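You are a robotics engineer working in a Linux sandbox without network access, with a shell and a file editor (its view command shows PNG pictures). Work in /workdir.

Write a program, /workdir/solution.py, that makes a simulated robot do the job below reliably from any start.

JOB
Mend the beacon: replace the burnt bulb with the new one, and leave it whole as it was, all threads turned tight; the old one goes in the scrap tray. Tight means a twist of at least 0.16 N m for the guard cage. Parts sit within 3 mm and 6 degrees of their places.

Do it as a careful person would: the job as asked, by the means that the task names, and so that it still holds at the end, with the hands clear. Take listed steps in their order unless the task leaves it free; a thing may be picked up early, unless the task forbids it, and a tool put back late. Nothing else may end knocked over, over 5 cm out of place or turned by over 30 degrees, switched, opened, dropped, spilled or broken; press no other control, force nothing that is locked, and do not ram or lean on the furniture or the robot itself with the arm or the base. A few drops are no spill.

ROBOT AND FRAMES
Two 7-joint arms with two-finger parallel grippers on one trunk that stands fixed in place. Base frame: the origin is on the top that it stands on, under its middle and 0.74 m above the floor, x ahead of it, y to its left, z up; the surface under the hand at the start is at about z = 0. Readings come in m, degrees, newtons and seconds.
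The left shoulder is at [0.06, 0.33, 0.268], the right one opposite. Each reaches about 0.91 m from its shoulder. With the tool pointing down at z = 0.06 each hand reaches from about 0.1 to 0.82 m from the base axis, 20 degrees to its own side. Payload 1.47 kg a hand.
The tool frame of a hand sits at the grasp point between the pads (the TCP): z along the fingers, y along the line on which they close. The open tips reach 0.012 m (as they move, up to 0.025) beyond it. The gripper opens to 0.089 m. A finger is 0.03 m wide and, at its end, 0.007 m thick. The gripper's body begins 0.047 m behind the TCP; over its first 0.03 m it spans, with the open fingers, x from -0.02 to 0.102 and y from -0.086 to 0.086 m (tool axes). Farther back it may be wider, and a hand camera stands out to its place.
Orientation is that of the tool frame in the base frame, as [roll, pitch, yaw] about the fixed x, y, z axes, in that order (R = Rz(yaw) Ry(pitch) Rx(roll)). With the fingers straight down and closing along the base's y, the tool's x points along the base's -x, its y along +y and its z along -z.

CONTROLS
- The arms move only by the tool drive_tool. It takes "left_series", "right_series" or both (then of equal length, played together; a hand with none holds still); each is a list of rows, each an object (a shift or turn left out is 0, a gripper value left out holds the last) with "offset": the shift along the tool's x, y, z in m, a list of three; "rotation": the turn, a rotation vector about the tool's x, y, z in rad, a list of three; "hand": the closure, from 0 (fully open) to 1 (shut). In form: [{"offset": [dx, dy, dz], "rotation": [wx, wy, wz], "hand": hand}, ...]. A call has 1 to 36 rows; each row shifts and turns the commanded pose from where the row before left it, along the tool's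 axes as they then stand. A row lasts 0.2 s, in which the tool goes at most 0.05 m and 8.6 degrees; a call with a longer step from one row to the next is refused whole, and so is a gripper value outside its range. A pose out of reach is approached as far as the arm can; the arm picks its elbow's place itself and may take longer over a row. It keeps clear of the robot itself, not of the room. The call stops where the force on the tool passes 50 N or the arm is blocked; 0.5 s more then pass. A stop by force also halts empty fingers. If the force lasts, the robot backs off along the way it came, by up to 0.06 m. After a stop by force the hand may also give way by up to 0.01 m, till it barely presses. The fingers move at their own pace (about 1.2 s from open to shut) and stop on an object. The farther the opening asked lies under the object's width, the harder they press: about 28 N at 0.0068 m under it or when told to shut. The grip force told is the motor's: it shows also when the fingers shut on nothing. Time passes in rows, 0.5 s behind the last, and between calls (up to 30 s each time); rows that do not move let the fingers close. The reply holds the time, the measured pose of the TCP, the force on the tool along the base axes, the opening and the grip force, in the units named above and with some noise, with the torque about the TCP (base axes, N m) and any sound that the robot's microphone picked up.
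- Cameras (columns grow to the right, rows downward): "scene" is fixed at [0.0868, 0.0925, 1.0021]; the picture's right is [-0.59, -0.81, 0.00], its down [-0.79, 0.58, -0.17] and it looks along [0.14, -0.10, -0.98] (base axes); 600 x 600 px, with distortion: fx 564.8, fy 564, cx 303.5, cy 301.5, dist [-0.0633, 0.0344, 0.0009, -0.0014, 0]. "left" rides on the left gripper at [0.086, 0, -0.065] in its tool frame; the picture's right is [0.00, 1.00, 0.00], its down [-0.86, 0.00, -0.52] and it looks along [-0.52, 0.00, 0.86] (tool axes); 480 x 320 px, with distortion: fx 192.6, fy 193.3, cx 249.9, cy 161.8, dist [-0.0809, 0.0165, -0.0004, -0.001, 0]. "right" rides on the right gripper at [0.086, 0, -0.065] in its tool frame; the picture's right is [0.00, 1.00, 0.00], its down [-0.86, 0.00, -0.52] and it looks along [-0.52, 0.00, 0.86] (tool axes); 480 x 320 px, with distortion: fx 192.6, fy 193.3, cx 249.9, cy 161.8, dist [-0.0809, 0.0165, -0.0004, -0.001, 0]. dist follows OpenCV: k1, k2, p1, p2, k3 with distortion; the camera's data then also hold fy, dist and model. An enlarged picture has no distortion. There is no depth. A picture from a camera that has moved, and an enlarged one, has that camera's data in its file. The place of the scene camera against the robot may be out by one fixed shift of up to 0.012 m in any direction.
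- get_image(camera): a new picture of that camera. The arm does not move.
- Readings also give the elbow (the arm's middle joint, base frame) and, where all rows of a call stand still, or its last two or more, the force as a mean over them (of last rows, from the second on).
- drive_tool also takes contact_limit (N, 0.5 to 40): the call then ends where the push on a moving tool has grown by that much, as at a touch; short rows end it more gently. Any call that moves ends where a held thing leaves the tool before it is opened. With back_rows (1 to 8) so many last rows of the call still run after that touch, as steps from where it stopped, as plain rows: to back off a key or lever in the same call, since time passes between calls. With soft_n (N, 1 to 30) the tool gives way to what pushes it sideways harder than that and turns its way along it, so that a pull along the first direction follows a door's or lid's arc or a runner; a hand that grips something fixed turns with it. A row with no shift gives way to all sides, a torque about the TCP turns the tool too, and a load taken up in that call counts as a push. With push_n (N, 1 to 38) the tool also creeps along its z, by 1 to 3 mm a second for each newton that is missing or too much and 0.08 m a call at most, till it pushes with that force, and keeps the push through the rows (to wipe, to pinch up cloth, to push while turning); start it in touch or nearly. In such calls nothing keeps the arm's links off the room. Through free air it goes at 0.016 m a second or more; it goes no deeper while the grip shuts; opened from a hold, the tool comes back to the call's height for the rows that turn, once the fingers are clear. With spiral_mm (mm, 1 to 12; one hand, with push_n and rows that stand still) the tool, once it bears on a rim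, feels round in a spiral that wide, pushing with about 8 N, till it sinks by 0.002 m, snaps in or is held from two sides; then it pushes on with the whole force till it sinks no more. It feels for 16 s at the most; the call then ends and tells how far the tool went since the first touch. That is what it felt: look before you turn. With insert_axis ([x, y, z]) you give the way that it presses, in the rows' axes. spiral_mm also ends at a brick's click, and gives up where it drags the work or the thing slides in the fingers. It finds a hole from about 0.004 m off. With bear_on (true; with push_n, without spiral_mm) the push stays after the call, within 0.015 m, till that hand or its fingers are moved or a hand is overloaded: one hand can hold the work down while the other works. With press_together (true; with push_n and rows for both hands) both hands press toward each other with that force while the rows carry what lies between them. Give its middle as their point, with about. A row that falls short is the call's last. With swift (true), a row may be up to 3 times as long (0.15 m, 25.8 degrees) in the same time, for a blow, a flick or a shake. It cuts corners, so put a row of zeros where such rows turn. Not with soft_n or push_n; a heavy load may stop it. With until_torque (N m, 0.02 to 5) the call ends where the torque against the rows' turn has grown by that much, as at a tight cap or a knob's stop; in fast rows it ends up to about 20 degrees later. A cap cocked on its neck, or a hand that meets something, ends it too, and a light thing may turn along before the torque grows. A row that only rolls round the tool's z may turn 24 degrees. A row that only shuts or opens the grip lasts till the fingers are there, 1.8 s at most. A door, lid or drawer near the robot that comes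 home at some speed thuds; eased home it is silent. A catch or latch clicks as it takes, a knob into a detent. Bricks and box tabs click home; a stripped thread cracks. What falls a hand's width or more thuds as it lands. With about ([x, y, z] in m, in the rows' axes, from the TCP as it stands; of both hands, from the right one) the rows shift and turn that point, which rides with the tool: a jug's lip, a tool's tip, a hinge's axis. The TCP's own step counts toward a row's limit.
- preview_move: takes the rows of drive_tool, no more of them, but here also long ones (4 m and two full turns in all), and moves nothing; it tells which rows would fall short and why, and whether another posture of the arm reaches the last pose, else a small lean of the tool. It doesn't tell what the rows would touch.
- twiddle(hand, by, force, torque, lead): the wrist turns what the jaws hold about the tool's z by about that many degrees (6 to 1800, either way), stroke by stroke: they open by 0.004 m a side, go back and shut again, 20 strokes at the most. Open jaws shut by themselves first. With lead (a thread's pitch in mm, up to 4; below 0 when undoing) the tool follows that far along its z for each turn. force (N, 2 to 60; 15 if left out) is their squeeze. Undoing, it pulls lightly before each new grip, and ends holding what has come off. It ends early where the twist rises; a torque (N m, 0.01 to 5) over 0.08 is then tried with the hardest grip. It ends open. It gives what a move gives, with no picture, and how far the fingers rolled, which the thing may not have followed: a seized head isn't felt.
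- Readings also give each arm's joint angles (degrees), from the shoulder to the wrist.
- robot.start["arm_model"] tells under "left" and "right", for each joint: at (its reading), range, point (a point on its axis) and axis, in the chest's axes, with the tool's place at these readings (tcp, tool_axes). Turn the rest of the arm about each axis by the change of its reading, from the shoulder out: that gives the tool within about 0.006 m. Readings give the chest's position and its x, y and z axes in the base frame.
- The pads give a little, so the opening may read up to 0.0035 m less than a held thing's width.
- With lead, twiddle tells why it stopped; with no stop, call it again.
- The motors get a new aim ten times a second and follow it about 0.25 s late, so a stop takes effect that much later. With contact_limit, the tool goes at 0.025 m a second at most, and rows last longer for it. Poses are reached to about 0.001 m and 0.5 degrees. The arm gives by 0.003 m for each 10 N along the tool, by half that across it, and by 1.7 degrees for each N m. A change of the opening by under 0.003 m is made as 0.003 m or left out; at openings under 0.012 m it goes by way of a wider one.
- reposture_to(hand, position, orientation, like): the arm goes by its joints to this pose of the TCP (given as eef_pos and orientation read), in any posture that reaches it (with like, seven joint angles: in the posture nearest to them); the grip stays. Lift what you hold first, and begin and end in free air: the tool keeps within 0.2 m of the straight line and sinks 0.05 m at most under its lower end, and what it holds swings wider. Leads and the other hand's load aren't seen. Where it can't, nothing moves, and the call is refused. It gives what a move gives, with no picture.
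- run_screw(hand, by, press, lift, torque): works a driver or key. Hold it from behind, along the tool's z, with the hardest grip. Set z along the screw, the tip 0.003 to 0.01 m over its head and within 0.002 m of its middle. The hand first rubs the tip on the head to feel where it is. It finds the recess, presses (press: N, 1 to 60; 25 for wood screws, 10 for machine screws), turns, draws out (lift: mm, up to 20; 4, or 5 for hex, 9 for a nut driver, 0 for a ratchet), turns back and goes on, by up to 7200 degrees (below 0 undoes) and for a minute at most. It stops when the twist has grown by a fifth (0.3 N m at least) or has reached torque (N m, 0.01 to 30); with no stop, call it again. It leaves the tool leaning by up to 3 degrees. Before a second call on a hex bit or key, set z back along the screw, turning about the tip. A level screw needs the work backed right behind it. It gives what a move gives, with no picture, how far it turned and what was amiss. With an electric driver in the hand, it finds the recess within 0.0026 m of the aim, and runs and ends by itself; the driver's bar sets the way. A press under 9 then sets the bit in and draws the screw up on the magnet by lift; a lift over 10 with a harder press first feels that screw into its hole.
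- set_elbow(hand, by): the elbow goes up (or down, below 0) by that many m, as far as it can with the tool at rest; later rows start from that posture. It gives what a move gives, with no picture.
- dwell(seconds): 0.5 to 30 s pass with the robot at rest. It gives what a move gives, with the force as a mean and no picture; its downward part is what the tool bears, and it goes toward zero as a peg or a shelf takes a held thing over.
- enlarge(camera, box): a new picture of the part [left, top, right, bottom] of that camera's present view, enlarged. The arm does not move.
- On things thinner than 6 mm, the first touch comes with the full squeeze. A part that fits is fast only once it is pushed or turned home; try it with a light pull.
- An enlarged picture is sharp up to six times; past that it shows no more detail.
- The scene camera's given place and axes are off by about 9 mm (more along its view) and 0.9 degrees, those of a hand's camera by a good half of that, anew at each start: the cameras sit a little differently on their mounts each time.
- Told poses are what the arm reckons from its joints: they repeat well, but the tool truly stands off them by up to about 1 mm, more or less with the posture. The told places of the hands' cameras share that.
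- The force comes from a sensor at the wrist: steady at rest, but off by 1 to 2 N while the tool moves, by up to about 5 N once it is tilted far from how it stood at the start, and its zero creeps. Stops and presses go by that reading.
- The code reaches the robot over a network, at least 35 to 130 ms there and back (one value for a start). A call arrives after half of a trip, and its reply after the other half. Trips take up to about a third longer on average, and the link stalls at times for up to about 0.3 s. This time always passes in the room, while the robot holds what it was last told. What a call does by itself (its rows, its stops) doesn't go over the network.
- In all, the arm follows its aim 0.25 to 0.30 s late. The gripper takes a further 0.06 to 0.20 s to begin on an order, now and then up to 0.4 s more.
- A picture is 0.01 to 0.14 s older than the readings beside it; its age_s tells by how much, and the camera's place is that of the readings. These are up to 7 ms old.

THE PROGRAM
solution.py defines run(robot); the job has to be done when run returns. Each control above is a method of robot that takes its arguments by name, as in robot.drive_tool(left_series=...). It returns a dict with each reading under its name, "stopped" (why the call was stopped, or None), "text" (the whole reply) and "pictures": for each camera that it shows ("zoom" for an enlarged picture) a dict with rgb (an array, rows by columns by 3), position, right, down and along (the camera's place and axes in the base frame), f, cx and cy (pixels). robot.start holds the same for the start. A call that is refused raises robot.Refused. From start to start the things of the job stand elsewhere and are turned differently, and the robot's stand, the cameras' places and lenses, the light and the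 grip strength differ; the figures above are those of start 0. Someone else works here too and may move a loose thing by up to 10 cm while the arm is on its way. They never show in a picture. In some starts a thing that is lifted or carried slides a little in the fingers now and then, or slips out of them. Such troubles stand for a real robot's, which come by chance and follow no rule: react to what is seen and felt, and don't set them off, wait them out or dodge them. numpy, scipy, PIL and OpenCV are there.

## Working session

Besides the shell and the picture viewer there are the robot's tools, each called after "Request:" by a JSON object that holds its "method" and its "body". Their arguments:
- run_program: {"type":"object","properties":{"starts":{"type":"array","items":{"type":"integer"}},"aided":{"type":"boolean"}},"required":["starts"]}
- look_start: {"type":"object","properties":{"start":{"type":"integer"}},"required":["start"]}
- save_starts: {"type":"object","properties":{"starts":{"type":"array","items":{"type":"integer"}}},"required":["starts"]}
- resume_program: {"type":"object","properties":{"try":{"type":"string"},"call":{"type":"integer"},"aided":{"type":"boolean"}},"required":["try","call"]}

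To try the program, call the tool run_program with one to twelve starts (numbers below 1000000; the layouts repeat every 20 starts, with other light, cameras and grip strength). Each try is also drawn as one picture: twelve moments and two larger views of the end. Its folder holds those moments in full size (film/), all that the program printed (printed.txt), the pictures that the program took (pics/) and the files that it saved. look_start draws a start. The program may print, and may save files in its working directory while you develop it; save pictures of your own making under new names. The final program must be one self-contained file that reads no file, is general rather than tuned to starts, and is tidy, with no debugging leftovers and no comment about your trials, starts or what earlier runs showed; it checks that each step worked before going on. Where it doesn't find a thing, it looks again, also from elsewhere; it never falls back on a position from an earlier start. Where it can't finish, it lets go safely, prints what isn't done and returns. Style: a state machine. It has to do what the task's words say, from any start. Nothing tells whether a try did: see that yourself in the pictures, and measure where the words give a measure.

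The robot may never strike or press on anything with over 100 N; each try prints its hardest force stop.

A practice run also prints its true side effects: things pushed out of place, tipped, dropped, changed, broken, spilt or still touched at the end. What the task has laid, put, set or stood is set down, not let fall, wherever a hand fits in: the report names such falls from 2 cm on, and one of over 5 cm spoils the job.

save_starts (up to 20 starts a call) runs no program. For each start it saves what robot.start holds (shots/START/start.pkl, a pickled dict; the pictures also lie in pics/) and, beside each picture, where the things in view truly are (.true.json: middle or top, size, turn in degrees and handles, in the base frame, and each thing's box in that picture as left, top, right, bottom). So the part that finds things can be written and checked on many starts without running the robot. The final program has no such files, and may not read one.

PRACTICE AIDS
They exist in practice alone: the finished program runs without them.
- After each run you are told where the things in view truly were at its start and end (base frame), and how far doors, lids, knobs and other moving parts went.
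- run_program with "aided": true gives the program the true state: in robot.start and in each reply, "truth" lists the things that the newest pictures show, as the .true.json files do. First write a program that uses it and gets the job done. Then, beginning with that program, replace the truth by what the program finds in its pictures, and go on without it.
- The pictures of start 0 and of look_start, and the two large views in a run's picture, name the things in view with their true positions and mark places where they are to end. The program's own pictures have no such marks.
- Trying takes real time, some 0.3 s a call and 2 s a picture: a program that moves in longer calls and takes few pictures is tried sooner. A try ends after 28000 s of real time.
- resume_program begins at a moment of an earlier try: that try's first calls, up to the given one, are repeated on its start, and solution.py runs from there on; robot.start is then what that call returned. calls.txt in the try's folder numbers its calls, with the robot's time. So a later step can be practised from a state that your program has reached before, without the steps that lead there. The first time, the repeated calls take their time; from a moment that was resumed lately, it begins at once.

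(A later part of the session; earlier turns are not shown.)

```bash
cd /workdir; wc -l src/*.py; cat src/e_arm.py src/f_plan.py
```

```text
  104 src/a_geometry.py
  203 src/b_shapes.py
  260 src/c_vision.py
  271 src/d_bench.py
  217 src/e_arm.py
  195 src/f_plan.py
  495 src/g_job.py
 1745 total
# ---------------------------------------------------------------- the arm

WIDEST = 0.0888
DOWN = frame(rotation=np.diag([-1.0, 1.0, -1.0]))
HAND_BOXES = np.array([((0.02, -0.022, -0.1), (0.102, 0.022, -0.047)),      # camera
                       ((-0.042, -0.06, -0.2), (0.042, 0.06, -0.08))])      # gripper body


class Interrupted(Exception):
    """A move was stopped unexpectedly, or the held part is gone."""


def hand_pose(position, yaw, swing=np.zeros(3)):
    """The fingers down at this yaw, then swung by a rotation vector."""
    return twist(np.r_[position, swing]) @ turned("z", yaw) @ DOWN


def yaw_and_swing(pose):
    swing = unit(np.cross(pose[:3, 2], UP)) * np.radians(180 - tilt(pose))
    return bearing(-(twist(np.r_[0, 0, 0, -swing]) @ pose)[:2, 0]), swing


def gap(a, b):
    """The distance and the angle between two poses."""
    return np.linalg.norm(a[:3, 3] - b[:3, 3]), np.degrees(Rotation.from_matrix(a[:3, :3].T @ b[:3, :3]).magnitude())


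def within(a, b, distance, degrees):
    return np.less(gap(a, b), (distance, degrees)).all()


def way(start, goal, step, turn=None):
    """Poses that lead from start to goal in a straight line; turn is the change of yaw, if not the shortest."""
    (yaw, swing), (end_yaw, end_swing) = yaw_and_swing(start), yaw_and_swing(goal)
    turn = wrap(end_yaw - yaw) if turn is None else turn
    rows = max(1, gap(start, goal)[0] / step, (abs(turn) + np.degrees(np.linalg.norm(end_swing - swing))) / 7.5)
    return [hand_pose(start[:3, 3] + s * (goal[:3, 3] - start[:3, 3]), yaw + s * turn, swing + s * (end_swing - swing))
            for s in between(0, 1, 1 / rows)[1:]]


def arc(start, goal, step, turn, pivot):
    """Like way(), but swinging round the pivot as seen from above."""
    ends = [(pose[:3, 3] - pivot) * (1, 1, 0) for pose in (start, goal)]
    (near, far), sweep = np.linalg.norm(ends, axis=1), wrap(bearing(ends[1]) - bearing(ends[0]))
    length = np.linalg.norm([far - near, max(near, far) * np.radians(sweep), (goal - start)[2, 3]])
    poses = way(start, goal, step * (gap(start, goal)[0] + MM) / (length + MM), turn)
    for s, pose in zip(np.linspace(0, 1, len(poses) + 1)[1:], poses):
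        pose[:2, 3] = (pivot + apply(turned("z", s * sweep), unit(ends[0])) * (near + s * (far - near)))[:2]
    return poses


def as_rows(poses):
    steps = [inverse(a) @ b for a, b in zip(poses, poses[1:])]
    return [{"offset": step[:3, 3].round(8).tolist(),
             "rotation": Rotation.from_matrix(step[:3, :3]).as_rotvec().round(8).tolist()} for step in steps]


@functools.lru_cache
def hand_points(opening):
    """Points that fill the hand and ring the wrist, in the tool frame."""
    points = [circle(radius, z, 0.015) for radius, z in grid([0.06, 0.09, 0.12], [-0.2, -0.23, -0.26])]
    for low, high in np.vstack([finger_boxes(opening), HAND_BOXES]):
        points.append(grid(*(between(a, b, 0.008 if high[2] > -0.02 else 0.02) for a, b in zip(low, high))))
    return np.vstack(points)


class Arm:
    """One arm with its gripper and camera. `aim` is the pose that it was last sent to."""

    def __init__(self, robot, side):
        model = robot.start["arm_model"][side]
        self.robot, self.side, self.reply = robot, side, robot.start
        self.shoulder = np.add(robot.start["chest position"], model["point"][0])
        self.wrist_sense = np.sign(model["axis"][6][2])
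        self.first_posture = list(self.read("joint angles"))
        self.offset, self.twist_zero = np.zeros(3), 0.0     # corrections to the readings
        self.aim, self.opening, self.squeezing = self.pose, WIDEST, False
        self.first_yaw = yaw_and_swing(self.aim)[0] - bearing(self.aim[:3, 3] - self.shoulder)
        self.lens = robot.start["pictures"][side]
        self.camera = inverse(self.pose) @ camera_pose(self.lens)
        self.mount, self.grey, self.beacon = np.eye(4), None, None

    def read(self, name):
        return self.reply[f"{self.side}_{name}"]

    @property
    def pose(self):
        rotation = Rotation.from_euler("xyz", self.read("orientation"), degrees=True)
        return frame(self.read("eef_pos") + self.offset, rotation.as_matrix())

    @property
    def wrist(self):
        """The last joint's angle, counted so that it grows with the hand's yaw."""
        return self.wrist_sense * self.read("joint angles")[6]

    @property
    def twist(self):
        return self.read("wrist_torque")[2] - self.twist_zero

    def tare(self):
        self.twist_zero += self.twist

    def holds(self):
        return self.squeezing and self.read("gripper_width") > self.opening + 0.002

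    def turn_to(self, goal):
        """The change of yaw that takes the hand to the goal with the wrist within its range, and its angle there."""
        here, there = (bearing(apply(pose, (0, 0, -0.25)) - self.shoulder) for pose in (self.aim, goal))
        change = wrap(yaw_and_swing(goal)[0] - yaw_and_swing(self.aim)[0])
        wrist = self.wrist + change - wrap(there - here)
        return change + wrap(wrist) - wrist, wrap(wrist)

    def reaches(self, poses):
        rows = as_rows([self.aim] + poses[::-1 - len(poses) // 30][::-1])
        return "every row is in reach" in self.robot.preview_move(**{f"{self.side}_series": rows})["text"]

    def _drive(self, poses, **stops):
        """Runs through the poses; gives whether one of the stops ended the move."""
        for first in range(0, len(poses), 36):
            start, batch = self.aim, poses[first:first + 36]
            self.reply = self.robot.drive_tool(**{f"{self.side}_series": as_rows([start] + batch)}, **stops)
            self.aim, stopped = batch[-1], self.reply["stopped"]
            dropped = self.squeezing and (not self.holds() or "left the tool" in str(stopped))
            felt = bool(stopped and stops and not dropped)
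            if "push_n" in stops or felt:
                line = start[:3, 2] if "push_n" in stops else unit(self.aim[:3, 3] - start[:3, 3])
                self.aim = shifted(self.aim, line * ((self.pose - self.aim)[:3, 3] @ line))
            if (stopped and not (felt and "contact_limit" in stops)) or not self._arrives():
                self.aim = self.pose
            if dropped:
                self.squeezing = False
                raise Interrupted("the part has left the fingers")
            if stopped and not felt:
                raise Interrupted(stopped)
            if felt:
                return True
        return False

    def _arrives(self):
        """Gives a lagging arm time to catch up with its aim; gives whether it has."""
        for _ in range(5):
            before = self.pose
            if within(self.aim, before, 0.0015, 0.8):
                return True
            self.reply = self.robot.dwell(seconds=0.5)
            if within(before, self.pose, 0.0004, 0.2):
                break
        return False

    def follow(self, poses):
        """Runs through the poses and comes to rest."""
        self._drive(poses + poses[-1:] * 2)

    def move(self, goal, step=0.02):
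        self.follow(way(self.aim, goal, step))

    def feel(self, goal, force, step=0.0025):
        """Moves slowly until the push has grown by the force; gives whether it has."""
        return self._drive(way(self.aim, goal, step), contact_limit=force)

    def feel_round(self):
        """Presses lightly and feels round in a spiral until what is held sinks into its hole."""
        self._drive([self.aim] * 3, push_n=4, spiral_mm=4)

    def roll(self, degrees, rise=0.0, step=20, **stops):
        """Turns a hand that points down anticlockwise, as seen from above."""
        motion = -np.array([0, 0, rise, 0, 0, np.radians(degrees)])
        return self._drive([self.aim @ twist(s * motion) for s in between(0, 1, step / max(abs(degrees), 1))[1:]],
                           **stops)

    def back_off(self, distance):
        self.move(self.aim @ frame((0, 0, -distance)), 0.012)

    def set_opening(self, opening):
        if opening != self.opening:
            self.reply = self.robot.drive_tool(**{f"{self.side}_series": [{"hand": 1 - opening / WIDEST}]})
        self.opening, self.squeezing = opening, False

    def squeeze(self, width):
        """Shuts on a thing of about this width; gives whether it is between the jaws."""
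        self.set_opening(width - 0.009)
        self.squeezing = -0.004 < self.read("gripper_width") - width < 0.005
        return self.squeezing

    def ease_posture(self, position):
        """Goes by its joints, through free air, to the posture like the first one that has the hand there."""
        pose = hand_pose(position, self.first_yaw + bearing(position - self.shoulder))
        angles = Rotation.from_matrix(pose[:3, :3]).as_euler("xyz", degrees=True)
        try:
            self.reply = self.robot.reposture_to(hand=self.side, position=position.tolist(),
                                                 orientation=angles.tolist(), like=self.first_posture)
            self.aim = self.pose
        except self.robot.Refused:
            pass

    def look(self, point=None, half=None):
        """A view of all that the camera sees, or of what lies within `half` of the point.

        The picture tells the hand's pose more finely than the readings do, so the next move starts from that.
        """
        size = np.array(self.lens["rgb"].shape[1::-1])
        box = np.r_[0, 0, size]
        if point is not None:
            x, y, depth = apply(inverse(self.pose @ self.camera @ self.mount), point)
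            ray, depth = np.array([x, y]) / max(depth, 0.03), max(depth, 0.03)
            bend = 1 + np.polyval(np.r_[self.lens["dist"][1::-1], 0], min(ray @ ray, 2))
            centre = np.clip(self.lens["f"] * ray * bend + (self.lens["cx"], self.lens["cy"]), 20, size - 20)
            reach = self.lens["f"] * half / depth * size / size[1]
            box = np.r_[np.maximum(centre - reach, 0), np.minimum(centre + reach, size)]
        picture = self.robot.enlarge(camera=self.side, box=box.round().astype(int).tolist())["pictures"]["zoom"]
        self.aim = camera_pose(picture) @ inverse(self.camera)
        self.offset += (self.aim - self.pose)[:3, 3]
        view = View(picture, self.mount, self.aim, self.read("gripper_width"), None if point is None else self.grey)
        self.grey = view.grey if self.grey is None else self.grey
        return view


# ---------------------------------------------------------------- where the hand may go

GAP = 0.022             # how much wider than a part the jaws open
STANDOFF = 0.075        # from where the hand looks at a part before it takes it
LOWEST_FLIGHT = 0.11    # above anything loose, wherever it may have been moved
NEAREST = 0.18          # no part is taken nearer to the robot's edge of the table
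SHOVE = 0.02            # how far past a part's middle the fingers go when they push it
MAX_LEAN = 62


class Option(collections.namedtuple("Option", "cost hover pose")):
    """A pose for the hand, with the hover from which it is reached in a straight line."""

    def shifted(self, shift):
        return Option(self.cost, shifted(self.hover, shift), shifted(self.pose, shift))


def stops(costs_and_poses):
    return [Option(cost, pose, pose) for cost, pose in costs_and_poses]


def vantages(arm, spot, height):
    """Poses from which the camera looks down on the spot, or on a place near it."""
    options, out = [], (spot - arm.shoulder) * (1, 1, 0)
    for pull in (0, 0.06, 0.12, 0.2):
        eye = spot * (1, 1, 0) + unit(out) * np.clip(0.42 - np.linalg.norm(out), -pull, pull) + height * UP
        for yaw in range(-150, 181, 30):
            pose = turned("z", yaw) @ DOWN @ turned("y", 20)
            options.append((abs(yaw) + 1000 * pull, shifted(pose, eye - (pose @ arm.camera)[:3, 3])))
    return stops(options)


def closeups(point, yaws=range(0, 360, 20)):
    """Poses from which the camera has a close view of the point."""
    return stops((1000 * z, hand_pose(point + z * UP, yaw)) for z, yaw in grid([0.11, 0.17], yaws))


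def grasps(part, where, to_stand):
    """Ways to take a part that is at the pose `where`. One that lies is best taken so that it can be stood up."""
    floor, shallower = part.floor, between(0, 0.015, 0.003)
    if tilt(where) < 35:
        spins, swings, shallower = range(90, 450, 60 if part.sides else 20), [0], [0]
    elif tilt(where) < 145:
        spins, swings = bearing(where[2]) + np.array([0, 180]), span(90 if part.sides else 135, 15)
    else:       # on its head, only a round part can be taken: by its foot, so that it can be laid down
        spins, swings, floor, shallower = [] if part.sides else range(0, 360, 30), (-120, 120), -0.003, [0.004]
    options = []
    for spin, swing, short in grid(spins, swings, shallower):
        height = floor + 0.012 * np.cos(np.radians(swing)) + 0.015 * abs(np.sin(np.radians(swing)))
        pinch = where @ turned("z", spin) @ frame(height * UP) @ DOWN @ turned("y", swing)
        pose = pinch @ frame((0, 0, 0.012 - finger_reach(part.width) - short))
        lean = 180 - tilt(pose)
        if lean < MAX_LEAN:
            hand = apply(inverse(where) @ pose, hand_points(part.width))
            awkward = to_stand and (abs(swing) > MAX_LEAN or hand[:, 2].min() < 0.006)
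            cost = lean + abs(swing) * to_stand + 6000 * short + 500 * awkward
            options.append(Option(cost, pose @ frame((0, 0, -STANDOFF)), pose))
    return options


def parking_spots(arm, bench, near, blocked):
    """Free places on the table as (cost, point), the best first; blocked are poses where the hand met something."""
    spots = grid(between(NEAREST, 0.62, 0.02), span(0.62, 0.02), [0])
    spots = spots[(np.abs(apart(spots, arm.shoulder) - 0.45) < 0.17) & (apart(spots, arm.shoulder * (1, -1, 1)) > 0.28)]
    points = np.vstack([thing.points() for thing in bench.things()])
    room = cKDTree(np.vstack([points] + [pose[:3, 3] for pose in blocked])[:, :2]).query(spots[:, :2])[0]
    if points[:, 2].max() > 0.2:    # high enough to meet the wrist
        room = np.minimum(room, cKDTree(points[points[:, 2] > 0.2, :2]).query(spots[:, :2])[0] - 0.1)
    costs = 1000 * (apart(spots, near) + 2.5 * np.maximum(0, 0.11 - room))
    return [(costs[k], spots[k]) for k in np.argsort(costs) if room[k] > 0.06][:12]


class Pilot:
    """Takes the working hand, with the points of its load, from place to place."""

    def __init__(self, arm, bench):
        self.arm, self.bench = arm, bench
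        self.load, self.blocked = np.zeros((0, 3)), []
        self.berth = np.array([0.42, np.copysign(0.58, arm.shoulder[1]), 0.36])

    def route(self, goal):
        """Poses that lead up, over all things, and down to the goal."""
        arm, heights = self.arm, self.bench.heights(0.016)
        body, step = np.vstack([hand_points(arm.opening), self.load]), 0.02 if len(self.load) else 0.03
        across = [arm.aim] + arc(arm.aim, goal, step, arm.turn_to(goal)[0], arm.shoulder)
        needed = np.array([max(0, 0.03 - heights.clearance(points), LOWEST_FLIGHT - points[:, 2].min())
                           for points in (apply(pose, body) for pose in across)])
        rows = np.arange(len(across))
        across = [shifted(pose, (needed - 0.3 * step * np.abs(rows - row)).max() * UP)
                  for row, pose in enumerate(across)]
        return way(arm.aim, across[0], step) + across[1:] + way(across[-1], goal, step)

    def appraiser(self, part):
        """A function that gives an option's full cost: infinite where the hand has no room to open round the part."""
        arm, hand = self.arm, hand_points(self.arm.opening)
        close, wide = (self.bench.heights(margin, but=part) for margin in (0.004, 0.016))
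        if part is not None:
            hand = hand_points(part.width + GAP) + (finger_reach(part.width) - finger_reach(part.width + GAP)) * UP

        def appraise(option):
            turn, wrist = arm.turn_to(option.hover)
            points = np.vstack([apply(option.pose + s * (option.hover - option.pose), hand) for s in (0, 0.3, 0.6, 1)])
            if abs(wrist) > 160 or close.clearance(points) < 0.002:
                return np.inf
            out = apply(option.hover, (0, 0, -0.25)) - arm.shoulder
            strain = max(0, np.linalg.norm(out) - 0.64, 0.22 - np.hypot(*out[:2]), 0.1 - out[0])
            tried = sum(within(option.pose, pose, 0.015, 25) for pose in self.blocked)
            return (option.cost + abs(turn) / 3 + 3 * max(0, abs(wrist) - 115) + 3000 * strain
                    + 70 * (wide.clearance(points) < 0.002) + 100 * tried)

        return appraise

    def placings(self, part, hold, spots, hover, home_yaw=None):
        """Ways to set a held part down on one of the (cost, point) spots, with its foot first brought to `hover`.

        It is stood up if the hold allows, else laid where a better hold can be had. With home_yaw it goes back as
        it was.
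        """
        swing, appraise, options = np.degrees(np.arctan2(hold[0, 2], -hold[2, 2])), self.appraiser(part), []
        for lying in (False, True):
            lean = swing - np.copysign(part.lying, swing) if lying else swing
            hand = DOWN @ turned("y", lean if abs(lean) > 2 else 0)
            yaw = 0 if home_yaw is None else home_yaw - bearing((hand @ hold)[:3, 0])
            for spin in range(-180, 180, 30 if home_yaw is None else 60) if abs(lean) < MAX_LEAN else []:
                pose = turned("z", yaw + spin) @ hand
                base = np.r_[part.middle(pose @ hold)[:2], part.points(pose @ hold)[:, 2].min()]
                pose = shifted(pose, -base if lying else -(pose @ hold)[:3, 3])
                regrasps = sorted(grasps(part, pose @ hold, True), key=lambda grasp: grasp.cost)[:12] if lying else []
                for cost, spot in spots:
                    if lying:
                        cost += 400 + min([1500] + [appraise(grasp.shifted(spot)) for grasp in regrasps])
                    elif home_yaw is not None and not part.sides:
                        cost += abs(spin)
                    options.append(Option(cost, shifted(pose, (hover - spot[2]) * UP), pose).shifted(spot))
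        return options

    def shoves(self, part):
        """Poses for the shut fingers beside a part, from which a push takes it to where it is easier to grasp."""
        bench, middle, options = self.bench, part.middle(), []
        extent = part.points()[::5] - middle
        clouds = [thing.points() for thing in bench.things(but=part)]
        beacon, *loose = [cKDTree(cloud[cloud[:, 2] > 0.005, :2]) for cloud in clouds]
        heights, appraise, holds = bench.heights(0.004, but=part), self.appraiser(part), grasps(part, part.pose, True)
        for ahead in circle(1, 0, np.radians(15)):
            shift = ahead * (SHOVE + 0.01 - (extent @ ahead).min())
            track = [(middle + s * shift + 0.75 * extent)[:, :2] for s in (0.3, 0.6, 1)]    # it may graze things
            room = np.array([[tree.query(points)[0].min() for points in track] for tree in [beacon] + loose])
            if (middle + shift)[0] < min(NEAREST, middle[0]) or room[1:].min() < 0.003:
                continue
            cost = min([1000] + [appraise(hold.shifted(shift)) for hold in holds])
            cost -= 20000 * np.minimum(room.min(axis=0), 0.035).mean()
            for back, share, turn in grid(between(0.025, 0.085, 0.01), (0.7, 1.35), range(0, 360, 90)):
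                pose = hand_pose(middle * (1, 1, share) - back * ahead + finger_reach(0) * UP, bearing(ahead) + turn)
                hand = apply(pose, hand_points(0.0))
                if all(heights.clearance(hand + s * ahead) > 0.002 for s in between(0, back + SHOVE, 0.02)):
                    options.append(Option(cost + 1000 * back, shifted(pose, STANDOFF * UP), pose))
        return options

    def choose(self, options, part=None):
        """The cheapest option that leaves the hand room and is in reach; or None."""
        appraise = self.appraiser(part)
        for score, option in best([(-appraise(option), option) for option in options], 12):
            if score > -np.inf and self.arm.reaches(self.route(option.hover) + way(option.hover, option.pose, 0.05)):
                return option
        return None

    def go(self, options, part=None):
        """Travels to the hover of the best option; gives that option, or None if there is none."""
        option = self.choose(options, part)
        if option:
            self.arm.follow(self.route(option.hover))
        return option

    def stand_over(self, spot, height=0.42):
        return self.go(vantages(self.arm, np.asarray(spot), height))

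    def two_views(self, point):
        """Close views of a point from two sides, as far as they can be had."""
        views, yaws = [], np.arange(0, 360, 20)
        for _ in range(2):
            if self.go(closeups(point, yaws)):
                views.append(self.arm.look(point, 0.075))
                yaws = yaws[np.abs(wrap(yaws - yaw_and_swing(self.arm.aim)[0])) > 90]
        return views

    def park(self):
        """Leaves the bench to the other arm."""
        return self.go(stops((0, hand_pose(self.berth, yaw)) for yaw in range(0, 360, 30)))

    def stand_down(self):
        """Parks the arm, however cramped it is, in a posture fit for new work; gives whether it got there."""
        if not self.park():
            self.arm.move(at_height(self.arm.aim, self.berth[2]))
        self.arm.ease_posture(self.berth)
        return apart(self.arm.pose[:3, 3], self.berth) < 0.05
```

```bash
cd /workdir; cat src/g_job.py
```

```text
# ---------------------------------------------------------------- the job

TIGHT, TIGHTEN_TO = 0.2, 0.28       # N m: the least twist that is accepted for the cage, and that aimed at
STROKE, MAX_STROKES = 112, 9        # the wrist turns this far to either side
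MAX_MOVES, MAX_UPSETS, MAX_HANDOVERS = 45, 12, 10
LOOKOUTS = np.array([(0.3, 0.08, 0), (0.42, 0.3, 0), (0.3, -0.15, 0), (0.45, 0.05, 0), (0.3, 0.5, 0), (0.3, -0.4, 0)])


class Goal(enum.Enum):
    TABLE, TRAY, SOCKET, TIGHTEN = range(4)


class Job:
    """The state machine: each state is a method that returns the next state, or None at the end."""

    def __init__(self, robot):
        self.bench = Bench()
        self.pilot, self.idle = (Pilot(Arm(robot, side), self.bench) for side in ("left", "right"))
        self.part, self.goal = None, None       # the move in hand
        self.hold, self.place = None, None      # the part's pose in the fingers, and where it is to be set down
        self.doubted = {}                       # parts that have to be looked for, with the poses to try first
        self.twist = None                       # reached on the cage since it was last set on its thread
        self.retakes = 0                        # tries left to set down a burnt bulb that has fallen into the tray
        self.moves = self.upsets = self.handovers = self.balks = 0
        self.reviewed, self.trouble = False, None

    @property
    def arm(self):
        return self.pilot.arm

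    def run(self):
        state = self.survey
        while state:
            try:
                state = state()
            except Interrupted as reason:
                state = self.upset(reason)

    # ---- getting to know the bench

    def survey(self):
        """Finds the beacon and measures the camera's place by it."""
        bench = self.bench
        self.idle.park()
        for _ in range(3):
            if self.locate_flat(bench.beacon, range(-180, 0, 6)):
                for part in (bench.burnt, bench.collar, bench.dome, bench.cage):
                    part.pose = bench.socket(part.seat)
                if self.calibrate():
                    return self.take_stock
        return self.give_up("the beacon was not found")

    def calibrate(self):
        """Measures the camera's mount and the beacon's pose from four sides; gives whether the views agree."""
        arm, centre, views = self.arm, self.bench.socket(0.04)[:3, 3], []
        for k, wrist in enumerate(np.copysign(1, arm.wrist) * np.array([135, 45, -45, -135])):
            pose = hand_pose(centre + (0.16, 0.21)[k % 2] * UP, 0)
            pose = pose @ turned("z", arm.turn_to(pose)[1] - wrist) @ frame((0, (0.03, -0.03)[k // 2], 0))
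            if self.pilot.go(stops([(0, pose)])):
                views.append(arm.look(centre, 0.11))
        likeness, mount, pose = self.bench.calibrate(views) if len(views) > 2 else (0, None, None)
        if likeness > SURE:
            arm.mount, arm.beacon = mount, pose
            self.bench.place_beacon(pose)
        return likeness > SURE

    def take_stock(self):
        """Finds the tray, the new bulb and the leaflet before anything is taken apart."""
        bench = self.bench
        self.locate_flat(bench.leaflet, range(-135, -44, 4), (0, -0.12, 0))
        if not self.locate_flat(bench.tray, range(0, 180, 6)):
            return self.give_up("the scrap tray was not found")
        self.doubted[bench.bulb] = None
        return self.decide

    def locate_flat(self, thing, yaws, side=(0, 0, 0)):
        """Looks for a thing until two views agree, the later from above the point `side` of its frame."""
        lookouts, pose = list(LOOKOUTS), thing.pose
        for _ in range(len(lookouts) + 3):
            if pose is None and not lookouts:
                break
            if self.pilot.stand_over(lookouts.pop(0) if pose is None else apply(pose, side)):
                likeness, found = self.bench.find_flat(self.arm.look(), thing, yaws)
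                agreed = likeness > SURE and pose is not None and apart(found[:3, 3], pose[:3, 3]) < 0.015
                pose = found if likeness > LIKELY else None
                if agreed:
                    thing.pose = pose
                    return True
        return False

    def tray_stayed(self):
        """Looks whether the tray below the hand is where it was; if not, it is found again."""
        tray = self.bench.tray
        likeness, pose = self.bench.find_flat(self.arm.look(), tray, range(0, 180, 6))
        stayed = likeness > LIKELY and apart(pose[:3, 3], tray.pose[:3, 3]) < 0.015
        if not stayed:
            self.locate_flat(tray, range(0, 180, 6))
        return stayed

    def search(self):
        """Looks for the part where it is expected, then round there, then all over the bench."""
        bench, part = self.bench, self.part
        expected, part.pose = self.doubted[part], None
        centre = bench.socket()[:3, 3] if expected is None else part.middle(expected)
        spots = [(centre, 0.15)] * (expected is not None)
        spots += [(spot, None) for spot in sorted(LOOKOUTS, key=lambda spot: apart(spot, centre))]
        for spot, half in spots:
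            likeness, pose = 0, None
            for guess in self.guesses(spot, half, expected) if self.pilot.stand_over(spot) else []:
                if likeness < SURE or (likeness < PLAIN and apart(part.middle(pose), part.middle(guess[1])) > 0.03):
                    likeness, pose = best([(likeness, pose), self.verify(*guess)])[0]
            if likeness > SURE:
                bench.note(part, pose)
                del self.doubted[part]
                if part is bench.burnt:
                    self.locate_flat(bench.tray, range(0, 180, 6))
                return self.decide
        return self.give_up(f"the {part.name} was not found")

    def guesses(self, spot, half, expected):
        """The likeness and pose of the things near the spot that may be the part, the likeliest first."""
        def glance(pose):
            part.pose = pose
            guess, part.pose = bench.confirm(self.arm.look(part.middle(), 0.07), part), None
            return guess

        bench, part = self.bench, self.part
        view = self.arm.look(spot, half) if half else self.arm.look()
        found = [glance(expected)] if half and part.points(expected)[:, 2].min() < 0.02 else []
        for tilts in ([0], [part.lying, 180]):
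            if not any(likeness > SURE for likeness, _ in found):
                found += [glance(pose) for _, pose in bench.candidates(view, part, spot, half or 0.3, tilts)]
        return [guess for guess in best(found, 4) if guess[0] > LIKELY]

    def verify(self, likeness, pose):
        """Looks at what may be the part from two sides, unless it is not round and plainly stands on the table."""
        if not (self.part.sides and likeness > PLAIN and tilt(pose) < 5 and pose[2, 3] < 0.006):
            views = self.pilot.two_views(self.part.middle(pose))
            if views:
                likeness, pose = self.bench.pinpoint(views, self.part, pose)
        return likeness * (self.part.points(pose)[:, 2].min() > -0.007), pose

    # ---- choosing the next move

    def decide(self):
        if self.trouble:
            return self.retire
        if self.doubted:
            self.part = next(iter(self.doubted))
            return self.search
        move = self.next_move()
        if move is None:
            return self.retire if self.reviewed else self.review
        self.moves += 1
        self.part, self.goal = move
        self.retakes -= self.goal is Goal.TRAY
        return self.approach if self.moves <= MAX_MOVES else self.give_up(f"the {self.part.name} could not be placed")

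    def next_move(self):
        """The part to take next and its goal, or None when the job is done."""
        bench = self.bench
        wanted, stack = [bench.bulb, bench.collar, bench.dome, bench.cage], bench.stack()
        for part in wanted:
            if apart(part.middle(), bench.tray.pose[:3, 3]) < 0.08:     # it has fallen into the tray
                return part, Goal.TABLE
        if stack != wanted[:len(stack)]:
            return stack[-1], Goal.TRAY if stack[-1] is bench.burnt else Goal.TABLE
        if stack == wanted and bench.on_thread() and (self.twist is None or bench.seated(bench.cage)):
            if self.twist is None or self.twist < TIGHT:
                return bench.cage, Goal.TIGHTEN
        elif stack and not bench.seated(stack[-1]):
            return stack[-1], Goal.SOCKET
        if self.retakes > 0 or not bench.in_tray(bench.burnt):
            return bench.burnt, Goal.TRAY
        return None if stack == wanted else (wanted[len(stack)], Goal.SOCKET)

    def doubt(self, part, pose=None):
        """Has the part looked for before the next move."""
        self.doubted[part] = part.pose if pose is None else pose
        return self.decide

    def change_arm(self):
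        """Hands the work to the other arm."""
        self.handovers += 1
        if self.handovers > MAX_HANDOVERS or not self.pilot.stand_down():
            return self.give_up(f"neither hand can reach the {self.part.name}")
        self.pilot, self.idle = self.idle, self.pilot
        if self.arm.beacon is not None:
            self.bench.place_beacon(self.arm.beacon)
        elif not (self.pilot.stand_over(self.bench.socket()[:3, 3]) and self.arm.look() and self.calibrate()):
            return self.change_arm
        return self.decide

    # ---- taking a part

    def approach(self):
        """Goes over the part and looks, until the hand stands right for where the part now is."""
        arm, bench, part = self.arm, self.bench, self.part
        arm.set_opening(part.width + GAP)
        if self.goal is Goal.TRAY and not self.pilot.choose(closeups(bench.tray.pose[:3, 3] + 0.05 * UP)):
            return self.change_arm
        to_stand = self.goal is not Goal.TRAY
        for _ in range(5):
            if not self.pilot.go(grasps(part, part.pose, to_stand), part):
                return self.make_room
            likeness, pose = bench.confirm(arm.look(part.middle(), 0.065), part)
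            if likeness < SURE:
                break
            bench.note(part, pose)
            below = [grasp for grasp in grasps(part, part.pose, to_stand) if within(arm.aim, grasp.hover, 0.008, 12)]
            grasp = self.pilot.choose(below, part)
            if grasp:
                arm.move(grasp.hover)
                self.place = grasp.pose
                return self.descend
        return self.doubt(part)

    def make_room(self):
        """The part cannot be taken: the other arm tries, or a part in the way is moved, or it is pushed clear."""
        bench, part, pilot = self.bench, self.part, self.pilot
        self.balks += 1
        if self.balks % 2 and np.isfinite(list(map(pilot.appraiser(part), grasps(part, part.pose, True)))).any():
            return self.change_arm
        if part is bench.burnt and bench.in_tray(part):
            return self.decide
        for other in bench.parts:
            if other is not part and not bench.on_beacon(other) and apart(other.middle(), part.middle()) < 0.13:
                where, other.pose = other.pose, None
                freed, other.pose = pilot.choose(grasps(part, part.pose, True), part), where
                if freed and pilot.choose(grasps(other, where, True), other):
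                    self.part, self.goal = other, Goal.TABLE
                    return self.approach
        return self.shove

    def shove(self):
        """Pushes the part along the table with the shut fingers; one that stands on its head is thereby laid over."""
        arm, part = self.arm, self.part
        arm.set_opening(0.0)
        start = None if self.bench.seated(part) else self.pilot.go(self.pilot.shoves(part))
        if start is None:
            return self.change_arm
        push = (part.middle() - start.pose[:3, 3]) * (1, 1, 0)
        push += SHOVE * unit(push)
        if arm.feel(start.pose, 4, 0.005):
            self.pilot.blocked.append(start.pose)
        else:
            arm.feel(shifted(start.pose, push), 6, 0.003)
        arm.back_off(STANDOFF)
        return self.doubt(part, shifted(part.pose, 0.7 * push))

    def descend(self):
        """Brings the open jaws round the part, and shuts them if it is still there."""
        arm, bench, part = self.arm, self.bench, self.part
        if arm.feel(self.place, 5, 0.005):
            self.pilot.blocked.append(self.place)
            return self.withdraw
        if self.goal is Goal.TIGHTEN:
            return self.tighten
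        if not bench.on_beacon(part):
            likeness, pose = bench.between_jaws(arm.look(part.middle(), 0.06), part)
            if likeness < LIKELY + 0.1 or apart(part.middle(pose), part.middle()) > 0.004:
                return self.withdraw
        self.hold = inverse(arm.pose) @ part.pose
        self.hold[1, 3] -= part.middle(self.hold)[1]
        if part is bench.cage and bench.on_thread():
            return self.unscrew
        return self.lift if arm.squeeze(part.width) else self.withdraw

    def withdraw(self):
        """Leaves the part where it is, to look for it anew."""
        self.arm.set_opening(self.part.width + GAP)
        self.arm.back_off(STANDOFF)
        return self.doubt(self.part)

    def regrip(self, wrist):
        """Takes a new grip on the cage, at the same height, with the wrist at this angle; gives whether it holds."""
        arm, height = self.arm, self.arm.pose[2, 3]
        arm.set_opening(self.part.width + GAP)
        arm.roll(wrist - arm.wrist, height - arm.pose[2, 3])
        arm.tare()
        return arm.squeeze(self.part.width)

    def unscrew(self):
        """Undoes the cage stroke by stroke until a light pull finds it free."""
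        arm, rise = self.arm, self.part.pose[2, 3] - self.part.seat
        for _ in range(MAX_STROKES):
            if not self.regrip(-STROKE):
                break
            lead = np.clip(THREAD + 0.5 * MM - rise, 0, PITCH * STROKE / 180)
            arm.roll(2 * STROKE, lead, 12)
            rise += lead
            if rise > THREAD:
                start = arm.aim
                if not arm.feel(shifted(start, 0.006 * UP), 8, 0.001):
                    return self.lift
                arm.move(start)
        return self.withdraw

    def lift(self):
        """Draws the part out and up, and looks how it sits in the fingers."""
        arm, bench, part = self.arm, self.bench, self.part
        was, inside, start = part.pose, bench.on_beacon(part), arm.aim
        part.pose = None
        rise = bench.top() + 0.015 - part.points(arm.pose @ self.hold)[:, 2].min() if inside else 0
        if arm.feel(shifted(start, max(rise, 0.03) * UP), 12, 0.005):
            arm.feel(start, 15)
            part.pose = was
            return self.withdraw
        self.balks = 0
        if part is bench.cage:
            self.twist = None
        elif part is bench.burnt:
            self.retakes = 3
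        self.see_hold()
        return self.carry

    def see_hold(self, half=0.06):
        """Measures the part's pose in the fingers; gives the view if the part was made out in it."""
        view = self.arm.look(self.part.middle(self.arm.pose @ self.hold) - 0.01 * UP, half)
        likeness, hold = self.bench.in_hand(view, self.part, self.hold)
        self.hold = hold if likeness > LIKELY else self.hold
        self.pilot.load = self.part.points(self.hold)
        return view if likeness > LIKELY else None

    # ---- setting it down

    def carry(self):
        """Carries the part over its goal. One that sits askew in the fingers is first stood on the table."""
        arm, bench, part = self.arm, self.bench, self.part
        if self.goal is Goal.SOCKET and tilt(self.hold) < 174:
            self.goal = Goal.TABLE
        hover, home_yaw = LOWEST_FLIGHT, None
        if self.goal is Goal.SOCKET:
            spots = [(0, bench.socket(part.seat)[:3, 3])]
            hover, home_yaw = max(bench.top() + 0.03, hover), bearing(bench.beacon.pose[:3, 0])
        elif self.goal is Goal.TRAY:
            spots = [(0, apply(bench.tray.pose, 0.004 * UP))]
        else:
            spots = parking_spots(arm, bench, (arm.aim[:3, 3] + bench.socket()[:3, 3]) / 2, self.pilot.blocked)
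        option = self.pilot.go(self.pilot.placings(part, self.hold, spots, hover, home_yaw), part)
        if option:
            self.place = option.pose @ self.hold
            return self.aim_off
        if self.goal is Goal.TABLE:
            return self.give_up(f"there is no place to set the {part.name} down")
        self.goal = Goal.TABLE
        return self.carry

    def aim_off(self):
        """Looks at the held part and at its goal once more, as either may have moved on the way."""
        arm, bench, part = self.arm, self.bench, self.part
        view = self.see_hold(0.075)
        if angle_between((arm.aim @ self.hold)[:3, 2], self.place[:3, 2]) > 4:
            return self.retry_carry
        if self.goal is Goal.SOCKET and view:
            bench.sight_beacon(view, (part.shape, arm.pose @ self.hold))
            self.place[:3, 3] = bench.socket(part.seat + THREAD * (part is bench.cage))[:3, 3]
        elif self.goal is Goal.SOCKET:
            self.goal = Goal.TABLE
            return self.carry
        elif self.goal is Goal.TRAY and tilt(arm.aim) > 160 and not self.tray_stayed():
            return self.retry_carry
        return self.lower

    def retry_carry(self):
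        self.moves += 1
        return self.carry if self.moves <= MAX_MOVES else self.give_up(f"the {self.part.name} could not be placed")

    def lower(self):
        """Lowers the part until it is felt to rest at its place; on the socket's rim it feels round for the way in."""
        arm, part, socket = self.arm, self.part, self.goal is Goal.SOCKET
        slack = 0.003 if socket and part is self.bench.cage else 0.006

        def lacking():
            return (arm.pose @ self.hold - self.place)[2, 3]

        for _ in range(3):
            target = shifted(arm.aim, (self.place - arm.aim @ self.hold)[:3, 3])
            arm.move(at_height(target, arm.aim[2, 3]))
            touched = lacking() > 0.02 and arm.feel(shifted(target, 0.016 * UP), 3)
            touched = touched or arm.feel(shifted(target, -0.008 * UP), 3, 0.001)
            if touched and lacking() > slack:
                arm.feel_round() if socket else self.see_hold()
            if touched and lacking() < slack:
                return self.release
            arm.move(shifted(arm.aim, 0.004 * UP))
        return self.back_out

    def back_out(self):
        """The part does not go down: it is taken elsewhere, and what is in its way is looked at."""
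        bench, arm = self.bench, self.arm
        self.pilot.blocked.append(self.place @ inverse(self.hold))
        arm.feel(shifted(arm.aim, max(0.03, bench.top() + 0.015 - (arm.pose @ self.hold)[2, 3]) * UP), 12, 0.005)
        if self.goal is Goal.SOCKET and bench.stack():
            self.doubt(bench.stack()[-1])
        self.goal = Goal.TABLE
        return self.retry_carry

    def release(self):
        """Lets go, backs off, and looks whether the part stayed where it was set."""
        arm, bench, part = self.arm, self.bench, self.part
        bench.note(part, arm.pose @ self.hold)
        if self.goal is Goal.TRAY:
            self.retakes = 0
        self.pilot.load = np.zeros((0, 3))
        arm.set_opening(part.width + GAP)
        arm.back_off(STANDOFF)
        return self.check

    def check(self):
        likeness, pose = self.bench.confirm(self.arm.look(self.part.middle(), 0.065), self.part)
        if likeness < SURE:
            return self.doubt(self.part)
        self.bench.note(self.part, pose)
        return self.decide

    def tighten(self):
        """Runs the cage down stroke by stroke, then turns it on in small steps until the twist is enough."""
        arm, self.twist = self.arm, 0.0
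        for _ in range(MAX_STROKES):
            if self.twist > TIGHT or not self.regrip(STROKE):
                break
            if arm.roll(-2 * STROKE, step=12, push_n=4, until_torque=0.12):
                for _ in range(20):
                    arm.roll(-4 if self.twist < TIGHT else -2)
                    self.twist = arm.twist
                    if self.twist > TIGHTEN_TO:
                        break
        self.part.pose = shifted(self.part.pose, (arm.pose - self.place)[2, 3] * UP)
        arm.set_opening(self.part.width + GAP)
        arm.back_off(STANDOFF)
        return self.check

    def review(self):
        """Looks once more whether the burnt bulb is in the tray."""
        self.part, self.reviewed = self.bench.burnt, True
        if self.pilot.go(closeups(self.part.middle())) and self.tray_stayed():
            return self.check
        return self.doubt(self.part)

    # ---- when things go wrong, and the end

    def upset(self, reason):
        """Gives the state that follows an interrupted move."""
        self.upsets += 1
        if self.upsets > MAX_UPSETS + 3:
            return self.report
        return self.recover if self.upsets != MAX_UPSETS else self.give_up(str(reason))

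    def recover(self):
        """Gets the hand up and free; a part that is no longer held has to be found again."""
        arm, part = self.arm, self.part
        if arm.holds() and part.pose is None:
            arm.move(shifted(arm.aim, 0.03 * UP), 0.01)
            self.goal = Goal.TABLE
            self.see_hold()
            return self.carry
        if part is not None and part not in self.doubted:
            self.doubt(part, arm.pose @ self.hold if part.pose is None else None)
            self.pilot.load = np.zeros((0, 3))
            arm.set_opening(part.width + GAP)
        arm.move(shifted(arm.aim, 0.05 * UP), 0.01)
        return self.decide if self.bench.tray.pose is not None else self.survey

    def give_up(self, reason):
        """Gives the state that leads to a safe stop: a held part is first carried to the table, if that can be."""
        first, self.trouble, self.goal = not self.trouble, self.trouble or reason, Goal.TABLE
        if not self.arm.holds():
            return self.retire
        return self.carry if first else self.set_down_here

    def set_down_here(self):
        self.arm.feel(at_height(self.arm.aim, 0.02), 3)
        return self.release

    def retire(self):
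        self.pilot.park()
        return self.report

    def report(self):
        bench = self.bench
        if not self.trouble:
            print(f"The beacon is mended; the cage was turned to {self.twist:.2f} N m.")
            return None
        known = bench.beacon.pose is not None
        left = [] if known and bench.tray.pose is not None and bench.in_tray(bench.burnt) else ["scrap the burnt bulb"]
        swapped = bench.seated(bench.bulb)
        left += [f"fit the {part.name}" for part in bench.parts[1:] if not (swapped and bench.seated(part))]
        left += ["tighten the cage"] * ((self.twist or 0) < TIGHT)
        print(f"Stopped, as {self.trouble}. Not done: {', '.join(left) or 'the last check'}.")
        return None


def run(robot):
    Job(robot).run()
```

```bash
cd /workdir; tail -70 runs/051_start322/calls.txt | tr '\n' ';'; echo; sed -n 150,178p runs/051_start314/calls.txt | tr '\n' ';'; ls runs/051_start314/film runs/051_start314/pics | tr '\n' ' '
```

```text
167 288.5 s drive_tool;168 289.6 s preview_move;169 297.3 s drive_tool;170 300.5 s reposture_to;171 300.8 s preview_move;172 307.5 s drive_tool;173 308.6 s dwell;174 308.8 s enlarge;175 309.1 s preview_move;176 312.4 s drive_tool;177 312.5 s enlarge;178 312.8 s preview_move;179 316.7 s drive_tool;180 316.9 s enlarge;181 317.2 s preview_move;182 321.3 s drive_tool;183 321.4 s enlarge;184 321.7 s preview_move;185 325.8 s drive_tool;186 325.9 s enlarge;187 328.6 s drive_tool;188 330.1 s drive_tool;189 331.4 s preview_move;190 338.7 s drive_tool;191 339.8 s dwell;192 344.1 s reposture_to;193 345.6 s drive_tool;194 347.3 s drive_tool;195 348.1 s preview_move;196 350.9 s drive_tool;197 352.7 s reposture_to;198 354.3 s drive_tool;199 355.8 s drive_tool;200 356.7 s preview_move;201 359.8 s drive_tool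;202 361.6 s reposture_to;203 363.1 s drive_tool;204 364.8 s drive_tool;205 366.0 s preview_move;206 368.8 s drive_tool;207 370.6 s reposture_to;208 372.0 s drive_tool;209 373.7 s drive_tool;210 374.9 s preview_move;211 378.0 s drive_tool;212 379.9 s reposture_to;213 381.6 s drive_tool;214 383.1 s drive_tool;215 384.1 s preview_move;216 387.0 s drive_tool;217 388.7 s reposture_to;218 390.2 s drive_tool;219 391.7 s drive_tool;220 393.0 s preview_move;221 396.1 s drive_tool;222 398.0 s reposture_to;223 399.6 s drive_tool;224 401.3 s drive_tool;225 402.3 s preview_move;226 405.2 s drive_tool;227 406.9 s reposture_to;228 408.6 s drive_tool;229 410.3 s drive_tool;230 411.5 s preview_move;231 414.6 s drive_tool;232 416.5 s reposture_to;233 418.1 s drive_tool;234 419.9 s drive_tool;235 421.0 s preview_move;236 423.9 s drive_tool;
150 277.1 s enlarge;151 277.9 s preview_move;152 279.1 s drive_tool;153 282.7 s drive_tool;154 282.8 s enlarge;155 284.5 s drive_tool;156 286.3 s drive_tool;157 286.4 s enlarge;158 287.0 s preview_move;159 291.0 s drive_tool;160 291.1 s enlarge;161 293.0 s drive_tool;162 296.6 s drive_tool;163 301.1 s drive_tool;164 302.3 s drive_tool;165 304.7 s drive_tool;166 304.8 s enlarge;167 306.8 s drive_tool;168 308.7 s drive_tool;169 310.2 s preview_move;170 316.0 s drive_tool;171 320.8 s reposture_to;172 321.0 s preview_move;173 327.6 s drive_tool;174 327.7 s enlarge;175 328.1 s preview_move;176 331.3 s drive_tool;177 331.4 s enlarge;178 331.7 s preview_move;runs/051_start314/film: 00_0s.png 01_28s.png 02_49s.png 03_73s.png 04_97s.png 05_126s.png 06_154s.png 07_196s.png 08_247s.png 09_316s.png 10_376s.png 11_444s.png  runs/051_start314/pics: 000_left.json 000_left.png 000_right.json 000_right.png 000_scene.json 000_scene.png 006_zoom.json 006_zoom.png 010_zoom.json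 010_zoom.png 013_zoom.json 013_zoom.png 017_zoom.json 017_zoom.png 020_zoom.json 020_zoom.png 024_zoom.json 024_zoom.png 027_zoom.json 027_zoom.png 031_zoom.json 031_zoom.png 037_zoom.json 037_zoom.png 041_zoom.json 041_zoom.png 044_zoom.json 044_zoom.png 045_zoom.json 045_zoom.png 047_zoom.json 047_zoom.png 048_zoom.json 048_zoom.png 053_zoom.json 053_zoom.png 089_zoom.json 089_zoom.png 093_zoom.json 093_zoom.png 102_zoom.json 102_zoom.png 106_zoom.json 106_zoom.png 113_zoom.json 113_zoom.png 117_zoom.json 117_zoom.png 125_zoom.json 125_zoom.png 130_zoom.json 130_zoom.png 137_zoom.json 137_zoom.png 145_zoom.json 145_zoom.png 146_zoom.json 146_zoom.png 147_zoom.json 147_zoom.png 150_zoom.json 150_zoom.png 154_zoom.json 154_zoom.png 159_zoom.json 159_zoom.png 166_zoom.json 166_zoom.png 169_zoom.json 169_zoom.png 170_zoom.json 170_zoom.png 177_zoom.json 177_zoom.png 181_zoom.json 181_zoom.png 186_zoom.json 186_zoom.png 189_zoom.json 189_zoom.png 192_zoom.json 192_zoom.png 199_zoom.json 199_zoom.png 208_zoom.json 208_zoom.png 211_zoom.json 211_zoom.png 215_zoom.json 215_zoom.png 218_zoom.json 218_zoom.png 221_zoom.json 221_zoom.png 
```

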